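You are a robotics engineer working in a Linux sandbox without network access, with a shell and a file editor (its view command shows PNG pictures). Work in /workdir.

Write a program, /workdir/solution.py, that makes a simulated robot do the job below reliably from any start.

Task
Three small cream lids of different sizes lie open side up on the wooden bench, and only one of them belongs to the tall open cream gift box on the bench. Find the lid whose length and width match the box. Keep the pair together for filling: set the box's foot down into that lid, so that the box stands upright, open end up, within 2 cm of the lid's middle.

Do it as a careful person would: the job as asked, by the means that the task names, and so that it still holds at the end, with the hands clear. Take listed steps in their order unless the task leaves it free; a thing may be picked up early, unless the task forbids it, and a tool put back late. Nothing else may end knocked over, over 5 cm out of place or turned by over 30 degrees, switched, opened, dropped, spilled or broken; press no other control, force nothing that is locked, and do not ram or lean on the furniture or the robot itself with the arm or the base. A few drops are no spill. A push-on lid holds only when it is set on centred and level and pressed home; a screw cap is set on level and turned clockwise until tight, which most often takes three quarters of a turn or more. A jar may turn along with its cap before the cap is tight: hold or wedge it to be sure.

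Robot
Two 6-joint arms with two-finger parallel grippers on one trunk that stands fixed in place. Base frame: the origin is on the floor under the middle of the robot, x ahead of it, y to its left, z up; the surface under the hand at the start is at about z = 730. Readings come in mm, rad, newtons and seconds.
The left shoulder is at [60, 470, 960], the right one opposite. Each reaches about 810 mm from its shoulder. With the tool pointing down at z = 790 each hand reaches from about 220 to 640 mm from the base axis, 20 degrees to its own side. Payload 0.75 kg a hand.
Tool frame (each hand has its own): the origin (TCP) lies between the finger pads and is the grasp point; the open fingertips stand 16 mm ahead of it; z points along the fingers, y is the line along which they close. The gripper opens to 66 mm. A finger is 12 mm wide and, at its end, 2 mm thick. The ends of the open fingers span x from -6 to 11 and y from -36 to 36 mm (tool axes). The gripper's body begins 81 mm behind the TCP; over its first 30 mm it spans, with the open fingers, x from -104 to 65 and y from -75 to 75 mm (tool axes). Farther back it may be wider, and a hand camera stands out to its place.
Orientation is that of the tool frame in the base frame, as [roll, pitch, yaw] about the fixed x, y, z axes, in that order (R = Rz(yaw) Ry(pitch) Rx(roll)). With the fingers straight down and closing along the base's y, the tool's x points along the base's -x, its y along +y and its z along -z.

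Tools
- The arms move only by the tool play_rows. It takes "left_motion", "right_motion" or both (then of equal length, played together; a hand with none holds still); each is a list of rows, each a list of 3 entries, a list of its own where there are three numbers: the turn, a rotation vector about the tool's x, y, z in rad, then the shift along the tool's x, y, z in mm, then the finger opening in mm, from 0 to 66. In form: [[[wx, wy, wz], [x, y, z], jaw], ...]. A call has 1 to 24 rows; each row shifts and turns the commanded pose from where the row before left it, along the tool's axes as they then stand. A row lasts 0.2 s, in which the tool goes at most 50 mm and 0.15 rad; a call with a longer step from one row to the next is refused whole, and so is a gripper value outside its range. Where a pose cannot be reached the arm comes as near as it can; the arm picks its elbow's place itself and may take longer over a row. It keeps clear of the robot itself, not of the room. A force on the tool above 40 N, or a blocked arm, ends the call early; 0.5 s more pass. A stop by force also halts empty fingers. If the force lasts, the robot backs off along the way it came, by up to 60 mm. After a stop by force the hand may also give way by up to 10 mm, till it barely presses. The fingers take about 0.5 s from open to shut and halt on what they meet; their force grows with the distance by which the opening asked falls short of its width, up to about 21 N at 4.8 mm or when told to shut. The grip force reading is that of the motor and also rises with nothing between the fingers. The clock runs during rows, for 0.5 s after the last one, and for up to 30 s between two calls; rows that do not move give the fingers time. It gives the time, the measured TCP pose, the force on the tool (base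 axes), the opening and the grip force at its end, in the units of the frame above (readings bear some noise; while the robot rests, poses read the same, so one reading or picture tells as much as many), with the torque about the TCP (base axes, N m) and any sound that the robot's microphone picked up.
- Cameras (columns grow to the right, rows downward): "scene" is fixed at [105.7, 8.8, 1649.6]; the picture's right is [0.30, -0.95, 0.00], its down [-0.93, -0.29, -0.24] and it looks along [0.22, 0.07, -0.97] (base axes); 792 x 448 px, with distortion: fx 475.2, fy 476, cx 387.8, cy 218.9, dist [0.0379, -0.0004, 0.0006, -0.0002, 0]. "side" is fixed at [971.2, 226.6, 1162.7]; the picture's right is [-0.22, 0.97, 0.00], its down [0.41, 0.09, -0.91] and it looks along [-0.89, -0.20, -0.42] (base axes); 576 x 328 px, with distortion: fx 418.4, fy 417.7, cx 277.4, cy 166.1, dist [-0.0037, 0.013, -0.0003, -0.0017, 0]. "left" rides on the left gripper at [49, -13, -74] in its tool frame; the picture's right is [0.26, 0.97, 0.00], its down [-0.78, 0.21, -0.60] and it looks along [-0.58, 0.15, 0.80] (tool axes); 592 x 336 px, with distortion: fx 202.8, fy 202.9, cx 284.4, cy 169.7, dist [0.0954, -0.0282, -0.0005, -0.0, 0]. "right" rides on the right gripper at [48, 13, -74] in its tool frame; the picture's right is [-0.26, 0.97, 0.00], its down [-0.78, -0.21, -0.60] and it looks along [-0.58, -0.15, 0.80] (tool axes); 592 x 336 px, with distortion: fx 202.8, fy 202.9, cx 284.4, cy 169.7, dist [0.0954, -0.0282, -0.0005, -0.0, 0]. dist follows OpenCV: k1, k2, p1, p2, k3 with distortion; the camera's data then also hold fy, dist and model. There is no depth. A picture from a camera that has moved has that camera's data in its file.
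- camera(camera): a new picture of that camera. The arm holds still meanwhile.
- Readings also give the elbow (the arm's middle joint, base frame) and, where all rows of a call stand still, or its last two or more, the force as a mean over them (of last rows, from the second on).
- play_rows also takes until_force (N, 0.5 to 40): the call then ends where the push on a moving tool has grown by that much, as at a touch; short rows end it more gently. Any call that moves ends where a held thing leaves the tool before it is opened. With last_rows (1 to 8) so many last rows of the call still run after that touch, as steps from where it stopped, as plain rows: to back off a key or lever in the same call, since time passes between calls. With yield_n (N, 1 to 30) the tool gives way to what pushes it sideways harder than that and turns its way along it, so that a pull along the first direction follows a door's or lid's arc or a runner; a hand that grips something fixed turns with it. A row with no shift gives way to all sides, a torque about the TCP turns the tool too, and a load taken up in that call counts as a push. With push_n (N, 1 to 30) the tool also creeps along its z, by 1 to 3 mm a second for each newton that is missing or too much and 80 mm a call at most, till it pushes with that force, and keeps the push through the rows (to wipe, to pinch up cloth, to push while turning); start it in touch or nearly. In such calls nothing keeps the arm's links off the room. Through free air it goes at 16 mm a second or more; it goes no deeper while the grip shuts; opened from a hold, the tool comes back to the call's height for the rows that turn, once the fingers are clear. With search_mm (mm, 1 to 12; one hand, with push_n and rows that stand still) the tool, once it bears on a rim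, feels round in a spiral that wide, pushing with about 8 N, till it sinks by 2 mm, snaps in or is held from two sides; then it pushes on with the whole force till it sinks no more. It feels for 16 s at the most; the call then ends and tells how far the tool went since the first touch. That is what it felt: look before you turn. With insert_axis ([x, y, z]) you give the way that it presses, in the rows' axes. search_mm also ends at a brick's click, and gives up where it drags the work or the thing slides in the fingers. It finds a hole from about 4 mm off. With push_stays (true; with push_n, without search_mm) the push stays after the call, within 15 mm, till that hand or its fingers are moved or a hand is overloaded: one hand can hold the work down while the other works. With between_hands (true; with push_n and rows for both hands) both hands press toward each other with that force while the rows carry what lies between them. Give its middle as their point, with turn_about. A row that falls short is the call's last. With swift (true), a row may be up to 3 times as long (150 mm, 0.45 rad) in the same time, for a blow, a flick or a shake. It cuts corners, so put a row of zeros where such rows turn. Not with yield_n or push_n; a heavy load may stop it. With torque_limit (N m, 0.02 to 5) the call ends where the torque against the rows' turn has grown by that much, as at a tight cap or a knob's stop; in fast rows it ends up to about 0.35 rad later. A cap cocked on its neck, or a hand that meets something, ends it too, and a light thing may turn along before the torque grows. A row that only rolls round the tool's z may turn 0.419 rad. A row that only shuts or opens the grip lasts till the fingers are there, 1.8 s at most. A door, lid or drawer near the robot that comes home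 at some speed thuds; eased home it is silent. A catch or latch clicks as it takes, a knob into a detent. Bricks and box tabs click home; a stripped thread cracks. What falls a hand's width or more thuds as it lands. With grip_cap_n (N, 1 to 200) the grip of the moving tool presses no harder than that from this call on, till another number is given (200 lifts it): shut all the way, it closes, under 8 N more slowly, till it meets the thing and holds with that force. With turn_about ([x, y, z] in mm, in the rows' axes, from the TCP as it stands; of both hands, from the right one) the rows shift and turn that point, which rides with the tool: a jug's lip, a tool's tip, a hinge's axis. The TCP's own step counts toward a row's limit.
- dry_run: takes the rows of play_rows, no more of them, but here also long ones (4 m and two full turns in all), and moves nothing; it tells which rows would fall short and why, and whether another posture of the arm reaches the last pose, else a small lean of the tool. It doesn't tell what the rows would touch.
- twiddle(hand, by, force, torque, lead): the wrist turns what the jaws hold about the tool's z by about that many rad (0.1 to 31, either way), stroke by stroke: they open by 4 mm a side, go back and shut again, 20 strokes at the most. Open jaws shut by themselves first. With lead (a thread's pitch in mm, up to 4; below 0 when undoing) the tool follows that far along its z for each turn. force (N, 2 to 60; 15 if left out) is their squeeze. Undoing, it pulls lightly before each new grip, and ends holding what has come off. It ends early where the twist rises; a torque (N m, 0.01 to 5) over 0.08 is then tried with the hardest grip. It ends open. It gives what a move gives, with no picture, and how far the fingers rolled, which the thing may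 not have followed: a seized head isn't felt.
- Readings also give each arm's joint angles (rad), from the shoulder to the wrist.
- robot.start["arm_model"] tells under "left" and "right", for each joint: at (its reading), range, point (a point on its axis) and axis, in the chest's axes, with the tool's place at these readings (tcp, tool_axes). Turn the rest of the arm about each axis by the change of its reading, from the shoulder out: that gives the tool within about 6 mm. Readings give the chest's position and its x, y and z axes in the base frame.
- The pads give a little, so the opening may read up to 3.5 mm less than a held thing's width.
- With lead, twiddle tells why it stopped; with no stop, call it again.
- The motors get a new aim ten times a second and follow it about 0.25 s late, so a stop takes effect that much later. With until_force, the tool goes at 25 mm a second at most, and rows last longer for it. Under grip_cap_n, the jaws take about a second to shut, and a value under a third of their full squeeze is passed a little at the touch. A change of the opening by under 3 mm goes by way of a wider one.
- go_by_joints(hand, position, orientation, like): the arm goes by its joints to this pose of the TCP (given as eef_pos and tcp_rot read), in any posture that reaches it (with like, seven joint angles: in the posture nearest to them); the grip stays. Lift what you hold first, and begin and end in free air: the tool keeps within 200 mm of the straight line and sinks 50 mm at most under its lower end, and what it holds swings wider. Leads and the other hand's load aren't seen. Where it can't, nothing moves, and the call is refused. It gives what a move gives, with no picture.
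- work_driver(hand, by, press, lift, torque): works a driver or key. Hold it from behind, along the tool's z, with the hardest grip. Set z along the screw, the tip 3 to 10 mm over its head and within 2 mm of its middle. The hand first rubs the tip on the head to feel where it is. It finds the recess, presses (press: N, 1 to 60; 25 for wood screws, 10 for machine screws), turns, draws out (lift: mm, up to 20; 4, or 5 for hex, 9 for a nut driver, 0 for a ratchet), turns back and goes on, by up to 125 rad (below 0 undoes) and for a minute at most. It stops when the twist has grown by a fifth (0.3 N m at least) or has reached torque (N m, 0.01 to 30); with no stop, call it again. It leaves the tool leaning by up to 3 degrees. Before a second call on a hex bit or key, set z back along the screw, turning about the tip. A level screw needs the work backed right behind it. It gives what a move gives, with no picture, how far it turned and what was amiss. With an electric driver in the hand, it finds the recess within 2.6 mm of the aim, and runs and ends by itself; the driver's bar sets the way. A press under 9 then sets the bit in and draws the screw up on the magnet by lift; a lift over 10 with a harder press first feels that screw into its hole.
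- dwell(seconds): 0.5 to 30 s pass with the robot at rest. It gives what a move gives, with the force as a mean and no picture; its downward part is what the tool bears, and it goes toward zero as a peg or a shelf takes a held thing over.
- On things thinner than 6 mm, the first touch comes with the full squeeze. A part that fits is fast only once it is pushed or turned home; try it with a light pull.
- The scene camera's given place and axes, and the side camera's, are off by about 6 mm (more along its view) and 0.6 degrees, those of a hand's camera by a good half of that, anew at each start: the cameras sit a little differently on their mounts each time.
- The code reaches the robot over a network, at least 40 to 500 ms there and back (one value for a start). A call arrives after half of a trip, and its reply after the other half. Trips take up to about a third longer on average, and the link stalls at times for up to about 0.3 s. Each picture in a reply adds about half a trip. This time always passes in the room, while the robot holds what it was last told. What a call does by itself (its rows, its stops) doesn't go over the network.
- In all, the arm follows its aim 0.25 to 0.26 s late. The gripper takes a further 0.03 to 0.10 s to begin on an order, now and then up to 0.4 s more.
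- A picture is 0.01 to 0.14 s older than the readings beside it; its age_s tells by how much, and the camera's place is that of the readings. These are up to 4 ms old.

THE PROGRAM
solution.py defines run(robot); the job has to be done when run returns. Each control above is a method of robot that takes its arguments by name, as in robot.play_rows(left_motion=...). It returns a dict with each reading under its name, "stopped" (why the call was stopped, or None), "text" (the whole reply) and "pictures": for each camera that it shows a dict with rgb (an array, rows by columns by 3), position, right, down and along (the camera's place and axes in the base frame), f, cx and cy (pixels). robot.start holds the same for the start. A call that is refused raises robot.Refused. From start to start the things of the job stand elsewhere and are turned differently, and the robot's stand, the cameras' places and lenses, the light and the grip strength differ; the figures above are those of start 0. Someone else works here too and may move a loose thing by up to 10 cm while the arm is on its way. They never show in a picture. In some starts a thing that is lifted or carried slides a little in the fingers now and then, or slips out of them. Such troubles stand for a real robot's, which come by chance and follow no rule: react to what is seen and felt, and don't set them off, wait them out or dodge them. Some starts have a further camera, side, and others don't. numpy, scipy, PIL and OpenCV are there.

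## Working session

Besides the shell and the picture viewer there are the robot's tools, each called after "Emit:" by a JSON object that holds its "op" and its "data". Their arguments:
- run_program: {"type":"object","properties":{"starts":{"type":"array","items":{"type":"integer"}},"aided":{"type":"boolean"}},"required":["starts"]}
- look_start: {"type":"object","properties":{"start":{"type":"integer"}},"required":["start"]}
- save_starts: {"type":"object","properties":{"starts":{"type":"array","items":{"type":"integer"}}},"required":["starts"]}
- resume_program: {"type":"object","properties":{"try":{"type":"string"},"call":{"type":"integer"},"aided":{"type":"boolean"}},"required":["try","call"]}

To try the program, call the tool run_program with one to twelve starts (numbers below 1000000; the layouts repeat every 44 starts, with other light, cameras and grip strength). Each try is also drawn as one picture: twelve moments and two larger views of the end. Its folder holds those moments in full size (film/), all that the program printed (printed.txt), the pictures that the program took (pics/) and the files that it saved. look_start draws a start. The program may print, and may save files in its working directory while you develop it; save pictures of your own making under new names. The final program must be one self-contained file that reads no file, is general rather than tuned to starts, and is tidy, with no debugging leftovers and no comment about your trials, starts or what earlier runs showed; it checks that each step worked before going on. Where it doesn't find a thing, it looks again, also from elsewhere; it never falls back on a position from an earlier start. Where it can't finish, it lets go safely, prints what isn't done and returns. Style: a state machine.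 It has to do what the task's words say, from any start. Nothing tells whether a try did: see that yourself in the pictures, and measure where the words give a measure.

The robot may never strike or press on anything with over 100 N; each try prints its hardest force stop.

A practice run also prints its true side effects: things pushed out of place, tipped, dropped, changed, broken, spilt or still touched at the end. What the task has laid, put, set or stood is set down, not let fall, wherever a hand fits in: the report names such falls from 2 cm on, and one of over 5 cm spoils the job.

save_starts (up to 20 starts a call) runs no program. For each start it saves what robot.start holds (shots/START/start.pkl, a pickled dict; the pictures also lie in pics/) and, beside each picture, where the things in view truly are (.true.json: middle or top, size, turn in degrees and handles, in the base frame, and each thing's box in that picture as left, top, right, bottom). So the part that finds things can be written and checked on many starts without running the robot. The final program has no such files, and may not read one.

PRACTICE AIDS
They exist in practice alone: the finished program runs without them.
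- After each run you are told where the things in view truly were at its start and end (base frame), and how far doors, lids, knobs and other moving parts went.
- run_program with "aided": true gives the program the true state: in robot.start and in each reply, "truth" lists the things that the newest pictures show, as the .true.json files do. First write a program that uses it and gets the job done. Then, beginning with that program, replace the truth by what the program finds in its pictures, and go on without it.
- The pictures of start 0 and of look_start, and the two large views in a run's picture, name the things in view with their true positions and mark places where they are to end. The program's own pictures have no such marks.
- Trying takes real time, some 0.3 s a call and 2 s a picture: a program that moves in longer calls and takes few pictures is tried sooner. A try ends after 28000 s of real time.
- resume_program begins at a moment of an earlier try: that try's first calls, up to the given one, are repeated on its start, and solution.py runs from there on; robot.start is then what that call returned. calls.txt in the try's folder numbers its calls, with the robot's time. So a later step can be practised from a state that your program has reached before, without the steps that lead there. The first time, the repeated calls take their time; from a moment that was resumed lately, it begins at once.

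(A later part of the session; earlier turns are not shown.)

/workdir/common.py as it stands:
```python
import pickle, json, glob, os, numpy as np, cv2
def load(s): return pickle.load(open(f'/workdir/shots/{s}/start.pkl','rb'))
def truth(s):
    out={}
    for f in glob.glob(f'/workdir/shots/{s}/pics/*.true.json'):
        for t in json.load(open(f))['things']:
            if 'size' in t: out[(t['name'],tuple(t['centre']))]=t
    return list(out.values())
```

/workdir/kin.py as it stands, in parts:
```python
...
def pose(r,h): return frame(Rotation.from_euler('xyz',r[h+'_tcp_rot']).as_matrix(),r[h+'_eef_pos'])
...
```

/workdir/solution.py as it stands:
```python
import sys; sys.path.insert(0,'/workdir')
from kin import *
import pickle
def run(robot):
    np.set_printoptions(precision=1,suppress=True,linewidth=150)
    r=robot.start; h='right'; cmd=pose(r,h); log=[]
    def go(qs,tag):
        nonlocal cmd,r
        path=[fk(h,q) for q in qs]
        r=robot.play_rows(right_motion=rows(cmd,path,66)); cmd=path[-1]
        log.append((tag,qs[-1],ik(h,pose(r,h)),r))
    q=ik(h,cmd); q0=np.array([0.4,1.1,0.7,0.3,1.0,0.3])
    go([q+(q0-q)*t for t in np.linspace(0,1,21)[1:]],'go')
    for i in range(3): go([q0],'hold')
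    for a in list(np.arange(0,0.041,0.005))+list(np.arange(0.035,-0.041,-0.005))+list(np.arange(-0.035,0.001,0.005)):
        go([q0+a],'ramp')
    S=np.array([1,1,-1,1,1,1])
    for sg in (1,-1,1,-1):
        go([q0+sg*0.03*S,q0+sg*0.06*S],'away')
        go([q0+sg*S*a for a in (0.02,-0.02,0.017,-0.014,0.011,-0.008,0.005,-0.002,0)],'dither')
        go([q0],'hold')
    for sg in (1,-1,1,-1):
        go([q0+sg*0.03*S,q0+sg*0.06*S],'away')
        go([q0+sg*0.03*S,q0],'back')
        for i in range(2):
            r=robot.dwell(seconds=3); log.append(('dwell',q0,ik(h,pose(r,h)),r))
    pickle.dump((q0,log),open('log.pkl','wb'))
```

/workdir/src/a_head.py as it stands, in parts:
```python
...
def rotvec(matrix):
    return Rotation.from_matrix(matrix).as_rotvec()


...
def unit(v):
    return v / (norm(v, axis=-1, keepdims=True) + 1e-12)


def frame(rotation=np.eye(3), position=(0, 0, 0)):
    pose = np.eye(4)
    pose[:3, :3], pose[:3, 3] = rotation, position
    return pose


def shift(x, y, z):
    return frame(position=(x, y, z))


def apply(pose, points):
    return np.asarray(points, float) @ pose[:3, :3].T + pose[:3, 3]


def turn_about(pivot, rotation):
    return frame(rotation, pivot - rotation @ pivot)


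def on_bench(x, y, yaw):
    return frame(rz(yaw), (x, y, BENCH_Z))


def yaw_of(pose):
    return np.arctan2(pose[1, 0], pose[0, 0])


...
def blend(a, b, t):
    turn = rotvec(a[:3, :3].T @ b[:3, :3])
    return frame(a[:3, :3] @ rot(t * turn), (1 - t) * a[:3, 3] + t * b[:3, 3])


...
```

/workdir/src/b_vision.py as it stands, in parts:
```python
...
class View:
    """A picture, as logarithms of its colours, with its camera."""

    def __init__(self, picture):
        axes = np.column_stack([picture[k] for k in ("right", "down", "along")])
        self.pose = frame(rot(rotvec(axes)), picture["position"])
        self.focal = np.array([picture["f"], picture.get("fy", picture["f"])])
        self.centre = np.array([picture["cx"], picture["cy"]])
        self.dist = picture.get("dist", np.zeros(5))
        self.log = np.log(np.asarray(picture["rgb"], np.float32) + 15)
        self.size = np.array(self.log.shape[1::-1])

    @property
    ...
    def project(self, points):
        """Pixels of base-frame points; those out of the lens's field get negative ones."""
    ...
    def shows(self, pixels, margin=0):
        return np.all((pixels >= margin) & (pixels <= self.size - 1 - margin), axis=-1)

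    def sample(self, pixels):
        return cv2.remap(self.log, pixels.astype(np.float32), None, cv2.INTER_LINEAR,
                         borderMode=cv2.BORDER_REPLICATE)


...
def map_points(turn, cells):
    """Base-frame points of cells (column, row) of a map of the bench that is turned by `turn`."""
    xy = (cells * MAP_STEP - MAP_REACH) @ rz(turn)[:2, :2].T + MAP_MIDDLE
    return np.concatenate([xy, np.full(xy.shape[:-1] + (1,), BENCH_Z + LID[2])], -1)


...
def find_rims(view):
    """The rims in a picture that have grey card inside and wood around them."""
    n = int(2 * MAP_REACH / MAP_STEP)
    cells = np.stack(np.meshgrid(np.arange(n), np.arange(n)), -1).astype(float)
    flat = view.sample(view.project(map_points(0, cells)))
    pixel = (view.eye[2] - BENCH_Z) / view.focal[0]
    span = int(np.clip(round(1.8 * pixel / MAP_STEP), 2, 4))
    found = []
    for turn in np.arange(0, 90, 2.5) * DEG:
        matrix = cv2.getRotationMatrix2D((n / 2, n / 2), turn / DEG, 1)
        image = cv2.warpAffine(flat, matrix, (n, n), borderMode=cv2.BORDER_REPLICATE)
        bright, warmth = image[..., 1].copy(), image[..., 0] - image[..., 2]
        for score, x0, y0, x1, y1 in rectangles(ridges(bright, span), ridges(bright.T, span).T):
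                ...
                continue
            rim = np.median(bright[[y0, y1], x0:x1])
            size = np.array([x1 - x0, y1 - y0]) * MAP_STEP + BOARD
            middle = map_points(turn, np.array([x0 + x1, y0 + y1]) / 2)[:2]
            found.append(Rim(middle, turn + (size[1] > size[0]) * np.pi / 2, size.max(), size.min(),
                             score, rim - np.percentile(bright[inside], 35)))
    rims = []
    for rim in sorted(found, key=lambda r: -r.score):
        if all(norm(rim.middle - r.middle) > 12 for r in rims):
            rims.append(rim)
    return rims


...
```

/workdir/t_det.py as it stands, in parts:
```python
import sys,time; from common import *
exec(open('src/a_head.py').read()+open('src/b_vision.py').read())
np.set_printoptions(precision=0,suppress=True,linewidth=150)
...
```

```bash
cd /workdir
python3 -c "import matplotlib; print(matplotlib.__version__)"; python3 -c "
from kin import *; import pickle
np.set_printoptions(precision=0,suppress=True,linewidth=250)
for s in (1,2):
  q0,log=pickle.load(open(f'runs/004_start{s}/log.pkl','rb'))
  L=[l for l in log if l[0]=='ramp']
  print('cmd',' '.join(f'{(l[1]-q0)[0]*1e3:3.0f}' for l in L))
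  for j in range(6): print('q%d '%j,' '.join(f'{(l[2]-q0)[j]*1e3:3.0f}' for l in L))
  print('dt ',' '.join(f'{b[3][\"clock\"]-a[3][\"clock\"]:3.1f}' for a,b in zip(L,L[1:])))
print(L[5][3]['text'][-400:])
"
```

```text
cmd   0   5  10  15  20  25  30  35  40  35  30  25  20  15  10   5   0  -5 -10 -15 -20 -25 -30 -35 -40 -35 -30 -25 -20 -15 -10  -5   0
q0   -1   0   6   9  16  20  28  33  38  37  34  26  23  16  11   8   2  -2  -9 -14 -19 -24 -31 -33 -42 -38 -33 -29 -25 -18 -15  -8  -5
q1   -9  -5   8   8  14  30  31  31  32  33  35  34  34  35  33  35  34  33  32  30  29  17  17  10   4   5   4   3   1   1   1   1   1
q2   10   7   8   9  11   8  12  20  35  37  26  27  17   8  11  -3  -6 -20 -22 -22 -33 -28 -35 -37 -39 -43 -38 -35 -15 -13  -6  -1   4
q3    7  12  11  24  28  35  37  41  47  44  35  37  26  25  24  12   9   3   3  -0 -13 -13 -13 -27 -25 -28 -23 -17  -8 -11  -1   1  10
q4    6   6  14  15  17  38  36  37  38  36  40  33  26  23  15  18  16  13   5  -5  -4 -24 -20 -22 -28 -27 -26 -22 -26 -23 -16  -5  -2
q5   -3  -4   7  10  18  21  28  35  39  36  38  20  22  12  12   7   1   0 -13 -12 -14 -28 -35 -31 -44 -36 -35 -28 -28 -15 -14 -11  -8
dt  1.0 1.0 1.1 1.0 1.0 1.0 1.0 1.0 1.1 1.0 1.0 1.0 1.0 1.1 1.1 1.0 1.0 1.1 1.1 1.0 1.0 1.0 1.0 1.0 1.0 1.0 1.0 1.2 1.0 1.0 1.0 1.1
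cmd   0   5  10  15  20  25  30  35  40  35  30  25  20  15  10   5   0  -5 -10 -15 -20 -25 -30 -35 -40 -35 -30 -25 -20 -15 -10  -5   0
q0    1   2   6  11  18  24  27  33  38  38  31  25  20  16  10   5   1  -5  -9 -15 -18 -24 -28 -34 -40 -38 -33 -26 -20 -18 -12  -5  -2
q1   -1  -1   2   6   8  14  18  22  36  36  36  36  36  36  35  35  34  31  28  16  15  14   3  -4  -5  -4  -4  -4  -4  -5  -4  -4  -2
q2   -6  -1   8   9  21  21  30  32  30  32  32  30  24  18   2  -0   0  -1  -8 -13 -28 -29 -30 -28 -35 -35 -36 -27 -20 -18 -18 -15  -7
q3   -6   1  12  16  19  19  27  30  33  31  30  27  22  19   9   5   3   1  -7  -9 -22 -23 -26 -35 -35 -34 -30 -29 -23 -12 -11 -10  -2
q4   13   9  10  14  15  25  29  30  46  42  37  33  31  28  27  21  10   6  -1 -11  -6 -11 -19 -33 -33 -38 -33 -29 -23 -18  -5  -3   5
q5    5   1   2   7  15  26  30  37  47  46  38  26  23  18  12   9   0  -8  -8 -19 -13 -22 -29 -32 -37 -38 -30 -20 -16 -17  -6   2   1
dt  0.7 0.9 0.8 0.8 0.7 0.8 0.8 0.7 0.9 0.8 0.8 0.7 0.8 0.8 0.7 0.8 0.8 0.9 0.7 0.9 0.8 0.8 1.0 0.7 0.8 0.8 0.7 0.8 0.8 0.8 0.7 0.8
143, 3.084]
right_contact_force: [-3.2, -2.2, 4.2]
right_moment: [-0.01, -0.39, -0.06]
right_grip_width: 65.9
right_grip_force: 0.0
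right_joint angles: [0.424, 0.918, 0.0, 0.916, 0.319, 1.025, 0.325]
right_elbow: [309.9, -357.1, 1095.2]
right joints allow a turn about the tool's z of: [2.618, -3.316]
chest position: [-0.1, 0.1, 960.0]
chest axes: [[1.0, 0.0, 0.0], [0.0, 1.0, 0.0], [0.0, 0.0, 1.0]]Traceback (most recent call last):
  File "<string>", line 1, in <module>
    import matplotlib; print(matplotlib.__version__)
    ^^^^^^^^^^^^^^^^^
ModuleNotFoundError: No module named 'matplotlib'
```

```bash
cd /workdir/src; python3 - <<'E'
s=open('b_vision.py').read()
s=s.replace('"""A picture, as logarithms of its colours, with its camera."""','"""A picture with its camera."""')
s=s.replace('''        self.log = np.log(np.asarray(picture["rgb"], np.float32) + 15)
        self.size = np.array(self.log.shape[1::-1])
''','''        self.rgb = np.asarray(picture["rgb"], np.float32) + 15
        self.size = np.array(self.rgb.shape[1::-1])
        self.black = 0.36 * np.percentile(self.rgb[..., 0], 85)     # the robot is darker than this
''')
s=s.replace("cv2.remap(self.log,","cv2.remap(self.rgb,")
s=s.replace("flat = view.sample(view.project(map_points(0, cells)))","flat = np.log(view.sample(view.project(map_points(0, cells))))")
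s=s.replace('''        if all(norm(rim.middle - r.middle) > 12 for r in rims):
''','''        if all(norm(rim.middle - r.middle) + abs(rim.length - r.length) / 2 > 12 for r in rims):
''')
open('b_vision.py','w').write(s)
E
cat > c_fit.py <<'E'
# The pose of an open box, how much of its visible outline the picture bears
# out (0 to 1), on how many short pieces of edge, and the pose's 6 x 6 covariance.
Fit = namedtuple("Fit", "pose support pieces covariance")
PIECE = 7.0     # length in pixels of a piece of edge


def hidden_by(pose, size, eye, points, margin=2.0):
    """Which points lie in or behind a box, seen from `eye`."""
    start = apply(inv(pose), eye) - (0, 0, size[2] / 2)
    way = (points - eye) @ pose[:3, :3] + 1e-9
    low, high = (-size / 2 - margin - start) / way, (size / 2 + margin - start) / way
    enter, leave = np.minimum(low, high).max(1), np.maximum(low, high).min(1)
    return (enter < leave) & (enter < 1) & (leave > 0)


def outline(view, size, pose, blocker=None):
    """Visible pieces of an open box's edges.

    Gives their middles in the box's frame, their normals in the picture (on the
    rim, towards the opening) and their widths in pixels (0 for a plain edge).
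    """
    eye = apply(inv(pose), view.eye)
    feet = np.array([[1, -1, 0], [1, 1, 0], [-1, 1, 0], [-1, -1, 0]]) * size / 2
    normals = np.array([[1, 0, 0], [0, 1, 0], [-1, 0, 0], [0, -1, 0]])
    facing = [unit(eye - (feet[i] + feet[(i + 1) % 4]) / 2) @ normals[i] for i in range(4)]
    top, edges = size[2] * UP, []
    for i in range(4):
        a, b, inward = feet[i], feet[(i + 1) % 4], -normals[i] * BOARD / 2
        if eye[2] > size[2] or facing[i] > 0:
            edges.append((a + top + inward, b + top + inward, inward))
        if facing[i] > 0.2:
            edges.append((a, b, 0 * UP))
        if max(facing[i], facing[i - 1]) > 0.2:
            edges.append((a, a + top, 0 * UP))
    pieces = [np.zeros((0, 9))]
    for a, b, inward in edges:
        ends = view.project(apply(pose, [a, b]))
        count = int(np.clip(norm(ends[1] - ends[0]) / PIECE - 0.4, 0, 24))
        for t in (np.arange(count) + 0.7) / (count + 0.4):
            pieces.append([np.r_[a + t * (b - a), unit(b - a), inward]])
    points, way, inward = np.split(np.concatenate(pieces), 3, axis=1)
    pixels = view.project(apply(pose, points))
    across = unit(view.project(apply(pose, points + way)) - pixels)[:, ::-1] * (1, -1)
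    width = 2 * np.sum((view.project(apply(pose, points + inward)) - pixels) * across, 1)
    across[width < 0] *= -1
    width = np.where(abs(width) > 0.5, abs(width), 0)
    seen = view.shows(pixels, 5)
    if blocker is not None:
        seen &= ~hidden_by(*blocker, view.eye, apply(pose, points))
    return points[seen], across[seen], width[seen]


def edge_offsets(view, pixels, across, width, reach):
    """How far along its normal the picture has each piece, how clearly, and if it is unhidden."""
    steps = np.arange(-reach, reach + 0.01, 0.25)
    along = across[:, ::-1] * (1, -1)

    def colours(side):
        line = pixels[:, None] + (steps + side[:, None])[..., None] * across[:, None]
        return np.mean([view.sample(line + t * along[:, None]) for t in np.arange(-3, 4)], 0)

    half = np.maximum(width / 2, 0.7)
    outer, outer_rim, inner_rim, inner = (colours(s) for s in
                                          (-half - 0.7, 0.7 - half, half - 0.7, half + 0.7))
    level = (outer + outer_rim + inner_rim + inner).mean(1, keepdims=True) / 4
    rise, fall = (outer_rim - outer) / level, (inner_rim - inner) / level
    rim = rise @ (0, 0.7, 0.3) + fall @ (0.7, 0.6, -0.3)
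    change = (inner - outer) / level
    step = np.hypot(change[..., 1], 1.5 * (change[..., 0] - change[..., 2]))
    lit = np.where(width[:, None] > 0, outer_rim[..., 0], np.minimum(outer, inner)[..., 0]) > view.black
    strength = np.where(width[:, None] > 0, rim, 0.6 * step)
    peak = np.zeros_like(lit)
    peak[:, 1:-1] = (strength[:, 1:-1] >= strength[:, :-2]) & (strength[:, 1:-1] > strength[:, 2:])
    merit = peak * lit * np.sqrt(strength.clip(0, 0.3)) * np.exp(-0.5 * (steps / reach) ** 2)
    rows, best = np.arange(len(pixels)), merit.argmax(1).clip(1, len(steps) - 2)
    before, at, after = (strength[rows, best + k] for k in (-1, 0, 1))
    offset = steps[best] + np.clip(0.125 * (before - after) / (before - 2 * at + after - 1e-9), -0.2, 0.2)
    clarity = np.clip((at - 0.015) / 0.05, 0, 1) * (merit.max(1) > 0)
    return offset, clarity, lit[:, len(steps) // 2] | (clarity > 0)


def fit_box(view, size, guess, pivot, spread, blocker=None, start=None, reaches=(4, 3, 2, 1.5)):
    """Fits an open box to the picture's edges, beginning at `start`.

    `spread` tells how far it may differ from `guess`: three turns about `pivot`, three shifts.
    """
    def pose_at(x):
        return shift(*x[3:]) @ turn_about(pivot, rot(x[:3])) @ guess

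    change = (guess if start is None else start) @ inv(guess)
    x = np.r_[rotvec(change[:3, :3]), apply(change, pivot) - pivot]
    prior = np.diag(1 / np.asarray(spread, float) ** 2)
    for reach in reaches:
        points, across, width = outline(view, size, pose_at(x), blocker)
        if len(points) < 8:
            return Fit(guess, 0.0, 0, inv(prior))
        pixels = view.project(apply(pose_at(x), points))
        offset, clarity, unhidden = edge_offsets(view, pixels, across, width, reach)

        def miss(y):
            return np.sum((view.project(apply(pose_at(y), points)) - pixels) * across, 1) - offset

        slope = np.column_stack([(miss(x + 1e-4 * e) + offset) / 1e-4 for e in np.eye(6)])
        for scale in (reach / 2, reach / 3, reach / 4):
            residual = miss(x)
            weight = clarity / (1 + (residual / scale) ** 2) ** 2 / 0.3 ** 2
            normal = slope.T @ (weight[:, None] * slope) + prior
            x = x - np.linalg.solve(normal, slope.T @ (weight * residual) + prior @ x)
    matched = np.sum(clarity * np.exp(-0.5 * (miss(x) / 0.6) ** 2))
    return Fit(pose_at(x), matched / max(unhidden.sum(), 1), matched, inv(normal))


def edge_maps(view):
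    """For eight directions of the normal: how clearly (0 to 1) there is an edge near each pixel."""
    log = np.log(cv2.GaussianBlur(view.rgb, (0, 0), 0.7))
    image = np.dstack([log[..., 1], 1.5 * (log[..., 0] - log[..., 2])])
    lit = cv2.dilate(view.rgb[..., 0], np.ones((3, 3))) > view.black
    x, y = np.meshgrid(np.arange(-5, 6), np.arange(-5, 6))
    maps = []
    for angle in np.arange(8) * np.pi / 8:
        n, t = x * np.cos(angle) + y * np.sin(angle), y * np.cos(angle) - x * np.sin(angle)
        kernel = n * np.exp(-n ** 2 / 1.2 - t ** 2 / 12)
        maps.append(norm(cv2.filter2D(image, -1, kernel / np.sum(kernel * n)), axis=-1))
    maps = np.array(maps)
    maps = np.clip((maps - 0.3 * maps.max(0) - 0.008) / 0.03, 0, 1) * lit
    return np.array([cv2.GaussianBlur(m, (0, 0), 1.0) for m in maps])


def search_box(view, size, guess, pivot, spread, blocker=None, sweep=9 * DEG):
    """As fit_box, for a box that may show up to `sweep` off the guessed line of sight."""
    points, across, _ = outline(view, size, guess, blocker)
    if len(points) < 8:
        return Fit(guess, 0.0, 0, np.diag(np.square(spread)))
    maps = edge_maps(view)
    direction = np.round(np.arctan2(across[:, 1], across[:, 0]) / (np.pi / 8)).astype(int) % 8
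    middle = apply(guess, points.mean(0))
    sight = unit(middle - view.eye)
    sideways = unit(np.cross(sight, view.pose[:3, 1]))
    angles = np.arange(-sweep, sweep, 1.5 / view.focal[0])
    grid = np.array(list(product(angles, angles)))
    swings = rot(grid @ np.array([sideways, np.cross(sight, sideways)]))
    trials = []
    for roll, nearer in product(np.array([-5, 0, 5]) * DEG, (-0.06, 0, 0.06)):
        pose = shift(*nearer * (view.eye - middle)) @ turn_about(middle, rot(roll * sight)) @ guess
        rays = apply(pose, points) - view.eye
        pixels = view.project(rays @ swings.transpose(0, 2, 1) + view.eye)
        u, v = np.round(pixels).clip(0, view.size - 1).astype(int).transpose(2, 0, 1)
        score = (maps[direction, v, u] * view.shows(pixels)).mean(1)
        score = score.reshape(len(angles), -1).astype(np.float32)
        for i in np.flatnonzero(score == cv2.dilate(score, np.ones((5, 5)))):
            trials.append((score.flat[i], i, pose))
    trials.sort(key=lambda trial: -trial[0])
    fits = [fit_box(view, size, guess, pivot, spread, blocker,
                    turn_about(view.eye, swings[i]) @ pose, reaches=(6, 4, 3, 2, 1.5))
            for _, i, pose in trials[:10]]
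    return max(fits, key=lambda fit: fit.support * np.sqrt(fit.pieces))


E
cd /workdir; cat > dbg.py <<'E'
import numpy as np, cv2
def overlay(S,view,items,scale=3,pad=25,crop=True):
    im=cv2.resize((view.rgb-15).clip(0,255).astype(np.uint8)[:,:,::-1].copy(),None,fx=scale,fy=scale,interpolation=cv2.INTER_CUBIC); allp=[]
    for size,pose,blk,col in items:
        pts,ac,w=S['outline'](view,size,pose,blk)
        px=view.project(S['apply'](pose,pts)); allp.append(px)
        for p,a in zip(px,ac):
            t=np.array([a[1],-a[0]])*1.5; q=(p+0.5)*scale-0.5
            cv2.line(im,tuple(np.round((q-t*scale)*16).astype(int)),tuple(np.round((q+t*scale)*16).astype(int)),col,1,cv2.LINE_AA,4)
    p=np.concatenate(allp)
    if crop and len(p):
        lo=np.maximum(p.min(0)-pad,0).astype(int)*scale; hi=(p.max(0)+pad).astype(int)*scale
        im=im[lo[1]:hi[1],lo[0]:hi[0]]
    return im
def mosaic(ims,cols,w=500,h=450):
    out=[]
    for i in ims:
        k=min(w/i.shape[1],h/i.shape[0]); i=cv2.resize(i,None,fx=k,fy=k,interpolation=cv2.INTER_AREA)[:h,:w]
        c=np.zeros((h,w,3),np.uint8); c[:i.shape[0],:i.shape[1]]=i; out.append(c)
    while len(out)%cols: out.append(np.zeros((h,w,3),np.uint8))
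    return np.vstack([np.hstack(out[i:i+cols]) for i in range(0,len(out),cols)])
def parts(*names):
    S={}; import glob
    exec(''.join(open(f).read() for f in sorted(glob.glob('/workdir/src/*.py')) if not names or f.split('/')[-1][0] in names),S); return S
E
cat > t_fit.py <<'E'
import time; from common import *; from dbg import *
S=parts('a','b','c'); globals().update(S)
np.set_printoptions(precision=1,suppress=True,linewidth=150)
log=pickle.load(open('runs/003_start1/log.pkl','rb')); ims=[]
for r in log[:6:2]:
    v=View(r['pictures']['left'])
    for size,P in ((BOX,on_bench(356,-25,-45*DEG)),(LID,on_bench(478,10,106*DEG))):
        t=time.time(); f=search_box(v,size,P,v.eye,[4*DEG]*3+[12]*3)
        C=P@inv(f.pose)
        print(f'{time.time()-t:.2f}s sup {f.support:.2f} n {f.pieces:.0f} camerr',apply(C,v.eye)-v.eye,rotvec(C[:3,:3])/DEG,'sd',np.sqrt(np.diag(f.covariance))/np.r_[[DEG]*3,1,1,1])
        ims.append(overlay(S,v,[(size,P,None,(255,0,0)),(size,f.pose,None,(0,0,255))]))
cv2.imwrite('v/a.png',mosaic(ims,3))
E
python3 t_fit.py
```

```text
0.65s sup 0.99 n 60 camerr [10.9  4.2  1.8] [-0.7  2.2 -1.1] sd [0.5 0.5 0.1 1.1 1.1 0.4]
0.43s sup 0.95 n 33 camerr [10.7  4.   0.8] [-0.8  2.4 -1. ] sd [0.7 0.4 0.4 1.5 3.7 1.6]
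0.60s sup 0.88 n 67 camerr [11.6  3.8  2.3] [-0.9  2.7 -0.8] sd [0.3 0.3 0.  0.4 0.4 0.2]
0.43s sup 0.93 n 31 camerr [11.4  5.3  1.4] [-1.2  2.6 -0.9] sd [0.6 0.4 0.4 1.  3.3 1.3]
0.73s sup 0.56 n 42 camerr [ 7.4 -0.3  2.9] [ 4.7 -2.5  0.5] sd [0.2 0.2 0.1 0.2 0.2 0.1]
0.58s sup 0.91 n 47 camerr [12.7  3.1  3.2] [0.  1.9 0.8] sd [0.2 0.2 0.2 0.5 1.3 1. ]
```

View /workdir/v/a.png

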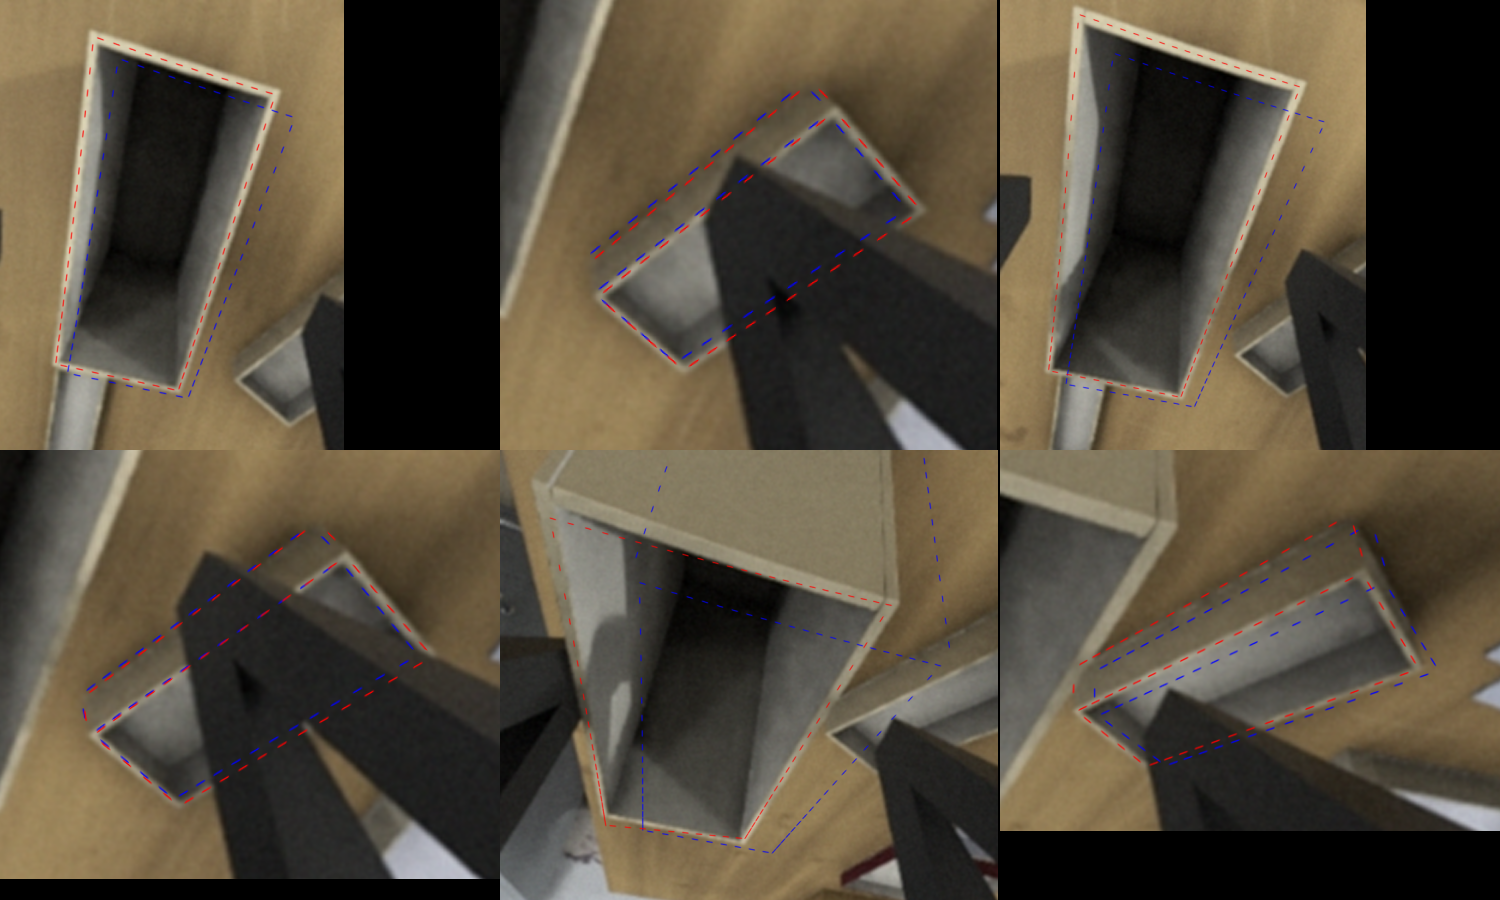

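```bash
cd /workdir/src; cat > d_arm.py <<'E'
# ---------------------------------------------------------------------- arms

UPPER_ARM, FOREARM, HAND = 306.0, 300.0, 200.0
TOOL_AXES = np.array([[0.0, 0, 1], [0, 1, 0], [-1, 0, 0]])
# Joints: base, shoulder (from upright), elbow (from straight), forearm roll, wrist bend, hand roll.
JOINT_LOW = np.array([-3.05, -1.6, 0.0, -3.05, 0.15, -3.05])
JOINT_HIGH = np.array([3.05, 1.417, 2.9, 3.05, 2.19, 3.05])
SHOULDER = {"left": np.array([60.0, 470, 960]), "right": np.array([60.0, -470, 960])}
PARKED = {"left": np.array([0.0, -0.35, 1.9, 0, 1.5, 0]), "right": np.array([0.0, -0.35, 1.9, 0, 1.5, 0])}
OPEN = 66.0
# Balls (x, y, z, radius in the tool frame) that enclose a hand with open fingers.
HAND_BALLS = np.array([[0, 36, 2, 15], [0, -36, 2, 15], [0, 46, -32, 24], [0, -46, -32, 24],
                       [0, 56, -68, 30], [0, -56, -68, 30], [0, 66, -105, 36], [0, -66, -105, 36],
                       [0, 0, -110, 45], [0, 0, -160, 45], [-76, 0, -100, 38], [-42, 0, -125, 35],
                       [49, 0, -78, 30]], float)


def tool_pose(side, q):
    upper = rz(q[0]) @ ry(q[1] - np.pi / 2)
    fore = upper @ ry(q[2])
    hand = fore @ rx(q[3]) @ ry(q[4]) @ rx(q[5])
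    return frame(hand @ TOOL_AXES,
                 SHOULDER[side] + UPPER_ARM * upper[:, 0] + FOREARM * fore[:, 0] + HAND * hand[:, 0])


def wrist_from_shoulder(side, pose):
    return pose[:3, 3] - HAND * pose[:3, 2] - SHOULDER[side]


def joints_for(side, pose):
    """Joint angles (elbow up) for a pose; the arm is all but straight where that is too far."""
    w = wrist_from_shoulder(side, pose)
    elbow = np.arccos(np.clip((w @ w - UPPER_ARM ** 2 - FOREARM ** 2) / (2 * UPPER_ARM * FOREARM), -1, 0.985))
    base = np.arctan2(w[1], w[0])
    shoulder = (np.arctan2(np.hypot(w[0], w[1]), w[2])
                - np.arctan2(FOREARM * np.sin(elbow), UPPER_ARM + FOREARM * np.cos(elbow)))
    m = (rz(base) @ ry(shoulder + elbow - np.pi / 2)).T @ pose[:3, :3] @ TOOL_AXES.T
    return np.array([base, shoulder, elbow, np.arctan2(m[1, 0], -m[2, 0]),
                     np.arccos(np.clip(m[0, 0], -1, 1)), np.arctan2(m[0, 1], m[0, 2])])


def leeway(side, poses):
    """About how many mm the arm stays from its limits along these poses; below 0 it fails."""
    q = np.array([joints_for(side, pose) for pose in poses])
    reach = UPPER_ARM + FOREARM - max(norm(wrist_from_shoulder(side, pose)) for pose in poses)
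    return min(reach, 150 * np.min(q - JOINT_LOW), 250 * np.min(JOINT_HIGH - q))


def arm_balls(side, q):
    pose = tool_pose(side, q)
    elbow = SHOULDER[side] + UPPER_ARM * (rz(q[0]) @ ry(q[1]))[:, 2]
    links = np.linspace(elbow, pose[:3, 3] - HAND * pose[:3, 2], 7)
    return np.r_[np.c_[apply(pose, HAND_BALLS[:, :3]), HAND_BALLS[:, 3]], np.c_[links, np.full(7, 45.0)]]


def box_balls(pose):
    return np.c_[apply(pose, list(product((-25, 25), (0,), (15, 55, 95)))), np.full(6, 34.0)]


def clearance(a, b):
    return np.min(norm(a[:, None, :3] - b[None, :, :3], axis=-1) - a[:, None, 3] - b[None, :, 3])


def lowest(balls):
    return np.min(balls[:, 2] - balls[:, 3])


def line(a, b, step=20.0):
    """Poses along the straight way from a to b, without a."""
    distance, angle = gap(a, b)
    count = int(np.ceil(max(distance, 250 * angle, 1e-6) / step))
    return [blend(a, b, t) for t in np.arange(1, count + 1) / count]


class Arm:
    """One arm. Poses given to it are true ones: it allows for what its readings are known to be off."""

    def __init__(self, robot, side):
        self.robot, self.side = robot, side
        self.take(robot.start)
        self.aim = self.read
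        self.jaw = OPEN
        self.turn_error, self.place_error = np.eye(3), np.zeros(3)
        self.trim = np.zeros(6)
        self.rising = False

    def take(self, reply):
        self.read = frame(Rotation.from_euler("xyz", reply[self.side + "_tcp_rot"]).as_matrix(),
                          reply[self.side + "_eef_pos"])
        self.width = reply[self.side + "_grip_width"]

    @property
    def pose(self):
        return frame(self.turn_error @ self.read[:3, :3], self.read[:3, 3] + self.place_error)

    @property
    def joints(self):
        return joints_for(self.side, self.read)

    def as_read(self, pose):
        return frame(self.turn_error.T @ pose[:3, :3], pose[:3, 3] - self.place_error)

    def correct(self, change):
        """Takes note that the hand truly is at `change` @ its supposed pose."""
        true = change @ self.pose
        self.turn_error = true[:3, :3] @ self.read[:3, :3].T
        self.place_error = true[:3, 3] - self.read[:3, 3]

    def look(self):
        """A picture from the hand's camera, placed where the hand is supposed to be."""
        view = View(self.robot.camera(camera=self.side)["pictures"][self.side])
        view.pose = self.pose @ inv(self.read) @ view.pose
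        return view

    def play(self, aims):
        """Sends aims for the tool, one row each. Tells whether all were played."""
        steps = [a for pair in zip([self.aim] + aims, aims) for a in line(*pair, step=35.0)]
        for first in range(0, len(steps), 24):
            rows = []
            for aim in steps[first:first + 24]:
                step = inv(self.aim) @ aim
                rows.append([rotvec(step[:3, :3]).tolist(), step[:3, 3].tolist(), float(self.jaw)])
                self.aim = aim
            reply = self.robot.play_rows(**{self.side + "_motion": rows})
            self.take(reply)
            if reply["stopped"]:
                self.aim, self.trim = self.read, np.zeros(6)
                return False
        return True

    def follow(self, path):
        """Follows joint angles, leading the shoulder by its friction while it rises."""
        aims, last = [], self.joints
        for q in path:
            if abs(q[1] - last[1]) > 0.006:
                self.rising, last = q[1] < last[1], q
            lead = -5e-5 * norm(wrist_from_shoulder(self.side, tool_pose(self.side, q))[:2]) * self.rising
            aims.append(tool_pose(self.side, q + self.trim + lead * np.eye(6)[1]))
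        return self.play(aims)

    def swing(self, goal):
        """Goes to joint angles, all joints together."""
        count = int(np.ceil(abs(goal - self.joints).max() / 0.06)) + 1
        self.trim = np.zeros(6)
        return self.follow(np.linspace(self.joints, goal, count + 1)[1:])

    def glide(self, *goals, step=20.0):
        """Goes in straight lines through the goals, `step` mm a row."""
        goals = [self.as_read(goal) for goal in goals]
        poses = [p for pair in zip([self.read] + goals, goals) for p in line(*pair, step)]
        return self.follow([joints_for(self.side, pose) for pose in poses])

    def settle(self, goal, tolerance=2.0, step=20.0):
        """Glides to the goal and takes up what the soft joints leave of the way."""
        moved = self.glide(goal, step=step)
        target = joints_for(self.side, self.as_read(goal))
        for _ in range(4):
            distance, angle = gap(self.pose, goal)
            if not moved or max(distance, 100 * angle) < tolerance:
                break
            self.trim = np.clip(self.trim + 0.7 * (target - self.joints), -0.03, 0.03)
            moved = self.follow([target])
        return moved

    def grip(self, opening):
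        self.jaw = opening
        return self.play([self.aim] * 3)


E
cat > e_plan.py <<'E'
# ------------------------------------------------------------------ planning

# tool: the tool's pose in the box's frame. way_in: whence the tool comes, in the same frame.
Grasp = namedtuple("Grasp", "tool way_in opening width cost")
CARRY_HEIGHT = 52.0         # of the box's foot above the bench
ROLL, PITCH = 7 * DEG, 3 * DEG      # the box's tilt as its first corner goes in
INSET = 5.0                 # how far from the lid's walls that corner goes in


def leaning(towards, lean, position):
    """A tool that points down, leaning towards a level direction, with its camera underneath."""
    z = towards * np.sin(lean) - UP * np.cos(lean)
    x = -towards * np.cos(lean) - UP * np.sin(lean)
    return frame(np.column_stack([x, np.cross(z, x), z]), position)


def all_grasps():
    """Across the box's width, leaning along it; or pinching an end wall, leaning across."""
    grasps = []
    for degrees, offset in product((-15, 0, 10, 20, 30, 40, 50, 60), (0, 12, 24)):
        tool = leaning(np.array([1.0, 0, 0]), degrees * DEG, (-offset, 0, BOX[2] - 20))
        grasps.append(Grasp(tool, unit(UP - tool[:3, 2]), OPEN, BOX[1], (degrees / 30) ** 2 + offset / 24))
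    for degrees, side in product((0, 10, 15, 20, 25, 30), (1.0, -1.0)):
        position = ((BOARD - BOX[0]) / 2, 2 * side, BOX[2] - 9)
        tool = leaning(np.array([0, side, 0]), degrees * DEG, position)
        grasps.append(Grasp(tool, unit(UP - tool[:3, 2]), 36.0, BOARD, 3 + (degrees / 20) ** 2))
    return grasps


def backed_off(grasp, distance):
    """The tool's pose in the box's frame when the fingertips are this far above the rim."""
    depth = BOX[2] - apply(grasp.tool, (0, 0, 16))[2]
    return shift(*grasp.way_in * (depth + distance) / grasp.way_in[2]) @ grasp.tool


def entry_pose(corner, height, inset=(INSET, INSET), tilt=1.0):
    """The box's pose in the lid's frame, tilted so that this corner of its foot is the lowest."""
    foot = np.r_[corner * BOX[:2] / 2, 0]
    place = np.r_[corner * (LID[:2] / 2 - BOARD - inset), height]
    return frame(ry(tilt * corner[0] * PITCH) @ rx(-tilt * corner[1] * ROLL), place) @ shift(*-foot)


def lifted(pose):
    return shift(0, 0, CARRY_HEIGHT) @ pose


def best_corner(side, tool, lid):
    """The leeway for putting the box in, and the corner to lead with."""
    options = []
    for corner in map(np.array, product((1, -1), repeat=2)):
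        poses = [entry_pose(corner, LID[2] + 12), entry_pose(corner, LID[2] - 6, (-3, -3))]
        options.append((leeway(side, [lid @ pose @ tool for pose in poses]), corner))
    return max(options, key=lambda option: option[0])


def carry_leeway(side, tool, start, end):
    poses = [pose @ tool for pose in [lifted(start)] + line(lifted(start), lifted(end), 60.0) + [end]]
    rolls = np.array([joints_for(side, pose) for pose in poses])[:, [3, 5]]
    return leeway(side, poses) if abs(np.diff(rolls, axis=0)).max() < 1.2 else -1.0


def tightness(room):
    return np.inf if room < 5 else (max(45 - room, 0) / 15) ** 2


def plan_transfer(box, goal):
    """The cheapest (cost, side, grasp, box pose, goal pose) to take the box to the goal in one go."""
    best = (np.inf, None, None, None, None)
    half_turns = (np.eye(4), frame(rz(np.pi)))
    for side, grasp, first, second in product(SHOULDER, all_grasps(), half_turns, half_turns):
        start, end = box @ first, goal @ second
        room = leeway(side, [start @ grasp.tool, start @ backed_off(grasp, 20),
                             end @ grasp.tool, end @ backed_off(grasp, 10)])
        if grasp.cost + tightness(room) >= best[0]:
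            continue
        room = min(room, carry_leeway(side, grasp.tool, start, end), best_corner(side, grasp.tool, end)[0])
        rolls = [joints_for(side, pose @ grasp.tool)[5] for pose in (start, end)]
        cost = grasp.cost + tightness(room) + 0.2 * np.sum(np.square(rolls))
        if cost < best[0]:
            best = (cost, side, grasp, start, end)
    return best


def camera_pose(target, azimuth, elevation, distance, roll):
    """A hand camera's pose with the target in the upper half of the picture, clear of the fingers."""
    outward = np.array([np.cos(azimuth), np.sin(azimuth), 0])
    sight = -outward * np.cos(elevation) - UP * np.sin(elevation)
    right = unit(np.cross(UP, sight))
    axes = np.column_stack([right, np.cross(sight, right), sight]) @ rz(roll) @ rx(-20 * DEG)
    return frame(axes, target - distance * sight)


def swing_is_clear(side, start, goal, obstacles, floor):
    for q in np.linspace(start, goal, 14)[1:]:
        balls = arm_balls(side, q)
        if lowest(balls) < floor or clearance(balls, obstacles) < 20:
            return False
    return True


def plan_watch(side, start, mount, lid, holder_balls, avoid=()):
    """Joint angles from which this hand's camera sees the lid and the box over it, or None."""
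    target = apply(lid, (0, 0, 30))
    obstacles = np.r_[holder_balls, box_balls(lid), box_balls(lifted(lid))]
    options = []
    for azimuth, elevation, distance, roll in product(
            np.arange(24) * 15 * DEG, np.array([25, 35, 45]) * DEG, (170, 200, 230, 270, 310),
            np.array([-90, -45, 0, 45, 90]) * DEG):
        camera = camera_pose(target, azimuth, elevation, distance, roll)
        pose = camera @ inv(mount)
        if norm(wrist_from_shoulder(side, pose)) > 598 or leeway(side, [pose]) < 8:
            continue
        skew = abs((azimuth - yaw_of(lid)) % (np.pi / 2) - np.pi / 4) / (np.pi / 4)
        seen_before = sum(norm(camera[:3, 3] - eye) < 80 for eye in avoid)
        cost = (distance / 50 + 2 * skew ** 3 + abs(elevation / DEG - 35) / 20 + 0.4 * abs(roll)
                + 5 * seen_before)
        options.append((cost, joints_for(side, pose), camera[:3, 3]))
    for _, q, eye in sorted(options, key=lambda option: option[0]):
        sight = np.c_[np.linspace(eye, target, 8), np.linspace(0, 45, 8)]
        if (clearance(arm_balls(side, q), obstacles) > 40 and clearance(sight, holder_balls) > 0
                and swing_is_clear(side, start, q, obstacles, BENCH_Z + 70)):
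            return q
    return None


E
cd /workdir; cat > t_plan.py <<'E'
import time; from common import *; from dbg import *
S=parts('a','b','c','d','e'); globals().update(S)
np.set_printoptions(precision=2,suppress=True,linewidth=150)
for s in range(32):
    T={t['name']:t for t in truth(s)}; b,l=T['wide gift box'],T['wide gift box lid']; st=load(s)
    t=time.time()
    cost,side,g,start,end=plan_transfer(on_bench(*b['centre'][:2],b['yaw']*DEG),on_bench(*l['centre'][:2],l['yaw']*DEG))
    if side is None: print(s,'none'); continue
    o='left' if side=='right' else 'right'
    tool=frame(Rotation.from_euler('xyz',st[o+'_tcp_rot']).as_matrix(),st[o+'_eef_pos']); mount=inv(tool)@View(st['pictures'][o]).pose
    hb=np.concatenate([arm_balls(side,joints_for(side,p)) for p in (lifted(end)@g.tool,end@g.tool,end@entry_pose(best_corner(side,g.tool,end)[1],25)@g.tool)])
    q=plan_watch(o,PARKED[o],mount,end,hb)
    eye=None if q is None else apply(inv(end),(tool_pose(o,q)@mount)[:3,3]).round()
    print(s,f'{time.time()-t:.1f}s cost {cost:.1f}',side,'pinch' if g.width<5 else 'wide',round(np.arccos(-g.tool[2,2])/DEG),g.tool[0,3],'lee',round(leeway(side,[start@g.tool])),round(leeway(side,[end@g.tool])),'eye',eye)
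st=load(2); v=View(st['pictures']['scene']); ims=[]
for s,c in ((2,'scene'),(6,'scene'),(0,'side')):
  st=load(s); v=View(st['pictures'][c]); im=st['pictures'][c]['rgb'][:,:,::-1].copy()
  for h in SHOULDER:
    tool=frame(Rotation.from_euler('xyz',st[h+'_tcp_rot']).as_matrix(),st[h+'_eef_pos'])
    for b in arm_balls(h,joints_for(h,tool)):
        p=v.project(b[:3]); cv2.circle(im,tuple(p.astype(int)),int(b[3]*v.focal[0]/((b[:3]-v.eye)@v.pose[:3,2])),(0,255,0),1)
  ims.append(im)
cv2.imwrite('v/a.png',mosaic(ims,3,560,330))
print(tool_pose('left',PARKED['left']))
E
python3 t_plan.py
```

```text
0 0.5s cost 1.7 right wide 30 0.0 lee 63 44 eye [155. 139. 127.]
1 0.5s cost 0.9 left wide 20 0.0 lee 93 43 eye [ 179. -107.  127.]
2 0.5s cost 3.8 left wide 30 -24.0 lee 46 32 eye [  61. -199.  127.]
3 0.5s cost 0.5 left wide 20 0.0 lee 62 51 eye [ 162. -131.  127.]
4 0.5s cost 3.3 left wide 30 0.0 lee 51 31 eye [150. 145. 127.]
5 0.3s cost 4.2 right pinch 20 -43.5 lee 49 67 eye [-220.  107.  144.]
6 0.4s cost 5.4 right pinch 25 -43.5 lee 59 39 eye [177. 110. 127.]
7 0.4s cost 7.2 right pinch 30 -43.5 lee 33 63 eye [-134.  160.  127.]
8 0.4s cost 5.3 right pinch 30 -43.5 lee 71 48 eye [196.  71. 127.]
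9 0.4s cost 5.3 right pinch 30 -43.5 lee 43 49 eye [202. -50. 127.]
10 0.4s cost 4.4 left wide 30 -24.0 lee 23 31 eye [  97. -161.  162.]
11 0.3s cost 5.8 right pinch 30 -43.5 lee 52 43 eye [152. 142. 127.]
12 0.4s cost 1.0 left wide 20 0.0 lee 67 46 eye [-214. -119.  144.]
13 0.3s cost 3.0 right wide 30 -24.0 lee 60 45 eye [ 51. 239. 144.]
14 0.3s cost 2.5 right wide 30 0.0 lee 65 40 eye [-215.  181.  161.]
15 0.3s cost 4.5 right pinch 20 -43.5 lee 56 52 eye [139. 155. 127.]
16 0.4s cost 7.6 right wide 50 0.0 lee 29 18 eye None
17 0.2s cost 4.6 right pinch 20 -43.5 lee 51 74 eye [ 95. 186. 127.]
18 0.3s cost 5.6 right pinch 30 -43.5 lee 48 93 eye [175. 114. 127.]
19 0.3s cost 4.3 right wide 40 0.0 lee 29 51 eye [-243.  140.  161.]
20 0.3s cost 5.4 right pinch 25 -43.5 lee 42 80 eye [110. 177. 127.]
21 0.2s cost 2.3 right wide 30 0.0 lee 41 66 eye [166. 125. 127.]
22 0.3s cost 2.7 right wide 40 0.0 lee 87 42 eye [187. 157. 144.]
23 0.3s cost 9.0 right pinch 30 -43.5 lee 70 23 eye [-172.  139.  185.]
24 0.3s cost 2.2 left wide 30 -12.0 lee 34 41 eye [ 164. -128.  127.]
25 0.5s cost 8.8 left pinch 30 -43.5 lee 87 27 eye [-137. -157.  127.]
26 0.5s cost 0.1 left wide 10 0.0 lee 75 63 eye [ 208. -130.  144.]
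27 0.5s cost 2.4 left wide 30 -24.0 lee 57 42 eye [ 111. -152.  162.]
28 0.5s cost 1.0 right wide 20 0.0 lee 50 87 eye [193. 151. 144.]
29 0.4s cost 5.3 right pinch 30 -43.5 lee 57 51 eye [157. 137. 127.]
30 0.6s cost 2.2 left wide 30 0.0 lee 36 34 eye [ 150. -145.  127.]
31 0.4s cost 5.4 right pinch 30 -43.5 lee 50 53 eye [-137.  157.  127.]
[[  -1.      0.      0.09  273.3 ]
 [   0.      1.      0.    470.  ]
 [  -0.09    0.     -1.   1054.52]
 [   0.      0.      0.      1.  ]]
```

View /workdir/v/a.png

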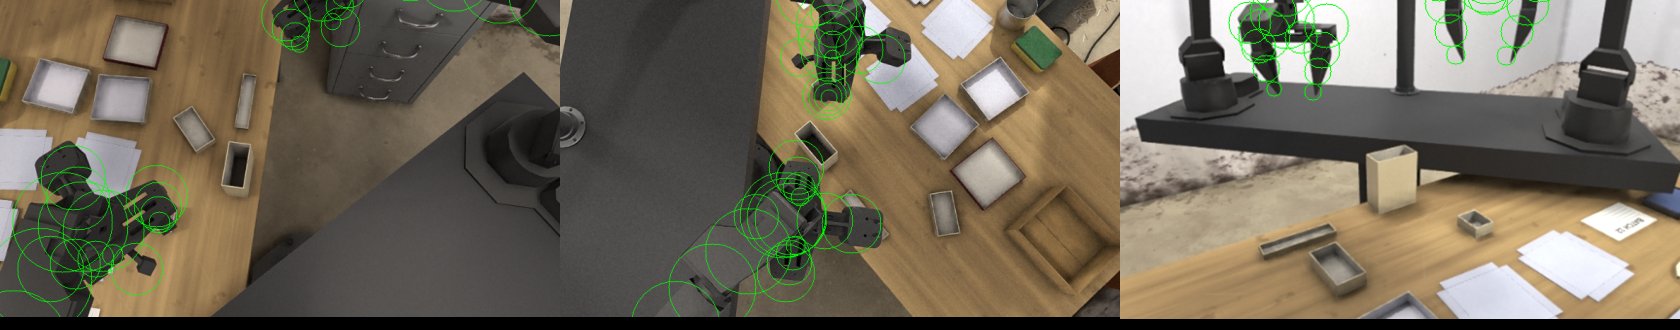

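```bash
cd /workdir; cat > t_tip.py <<'E'
from common import *; from dbg import *
S=parts('a','b','c','d','e'); globals().update(S)
np.set_printoptions(precision=1,suppress=True,linewidth=150)
rows=[]
for h in ('left','right'):
    ims=[]; acc=[]
    for s in range(32):
        st=load(s); v=View(st['pictures'][h])
        tool=frame(Rotation.from_euler('xyz',st[h+'_tcp_rot']).as_matrix(),st[h+'_eef_pos'])
        if s<2: print((inv(tool)@v.pose)[:3,3])
        im=st['pictures'][h]['rgb'][:,:,::-1]
        acc.append(im.astype(float))
        if s<5:
            im=cv2.resize(im[70:180,170:400],None,fx=3,fy=3,interpolation=cv2.INTER_CUBIC)
            for P in product((-6,6),(-33,33),(16,)):
                p=(v.project(apply(tool,P))-(170,70)+.5)*3; cv2.circle(im,tuple(p.astype(int)),3,(0,0,255),-1)
            ims.append(im)
    m=cv2.resize(np.mean(acc,0).astype(np.uint8)[70:180,170:400],None,fx=3,fy=3,interpolation=cv2.INTER_CUBIC)
    for P in product((-6,6),(-33,33),(16,)):
        p=(v.project(apply(tool,P))-(170,70)+.5)*3; cv2.circle(m,tuple(p.astype(int)),3,(0,0,255),-1)
    rows+=ims+[m]
cv2.imwrite('v/a.png',mosaic(rows,3,520,250))
E
python3 t_tip.py
```

```text
[ 48.4 -12.7 -73.8]
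[ 48.5 -12.7 -73.7]
[ 48.6  12.8 -74.3]
[ 48.8  12.7 -74. ]
```

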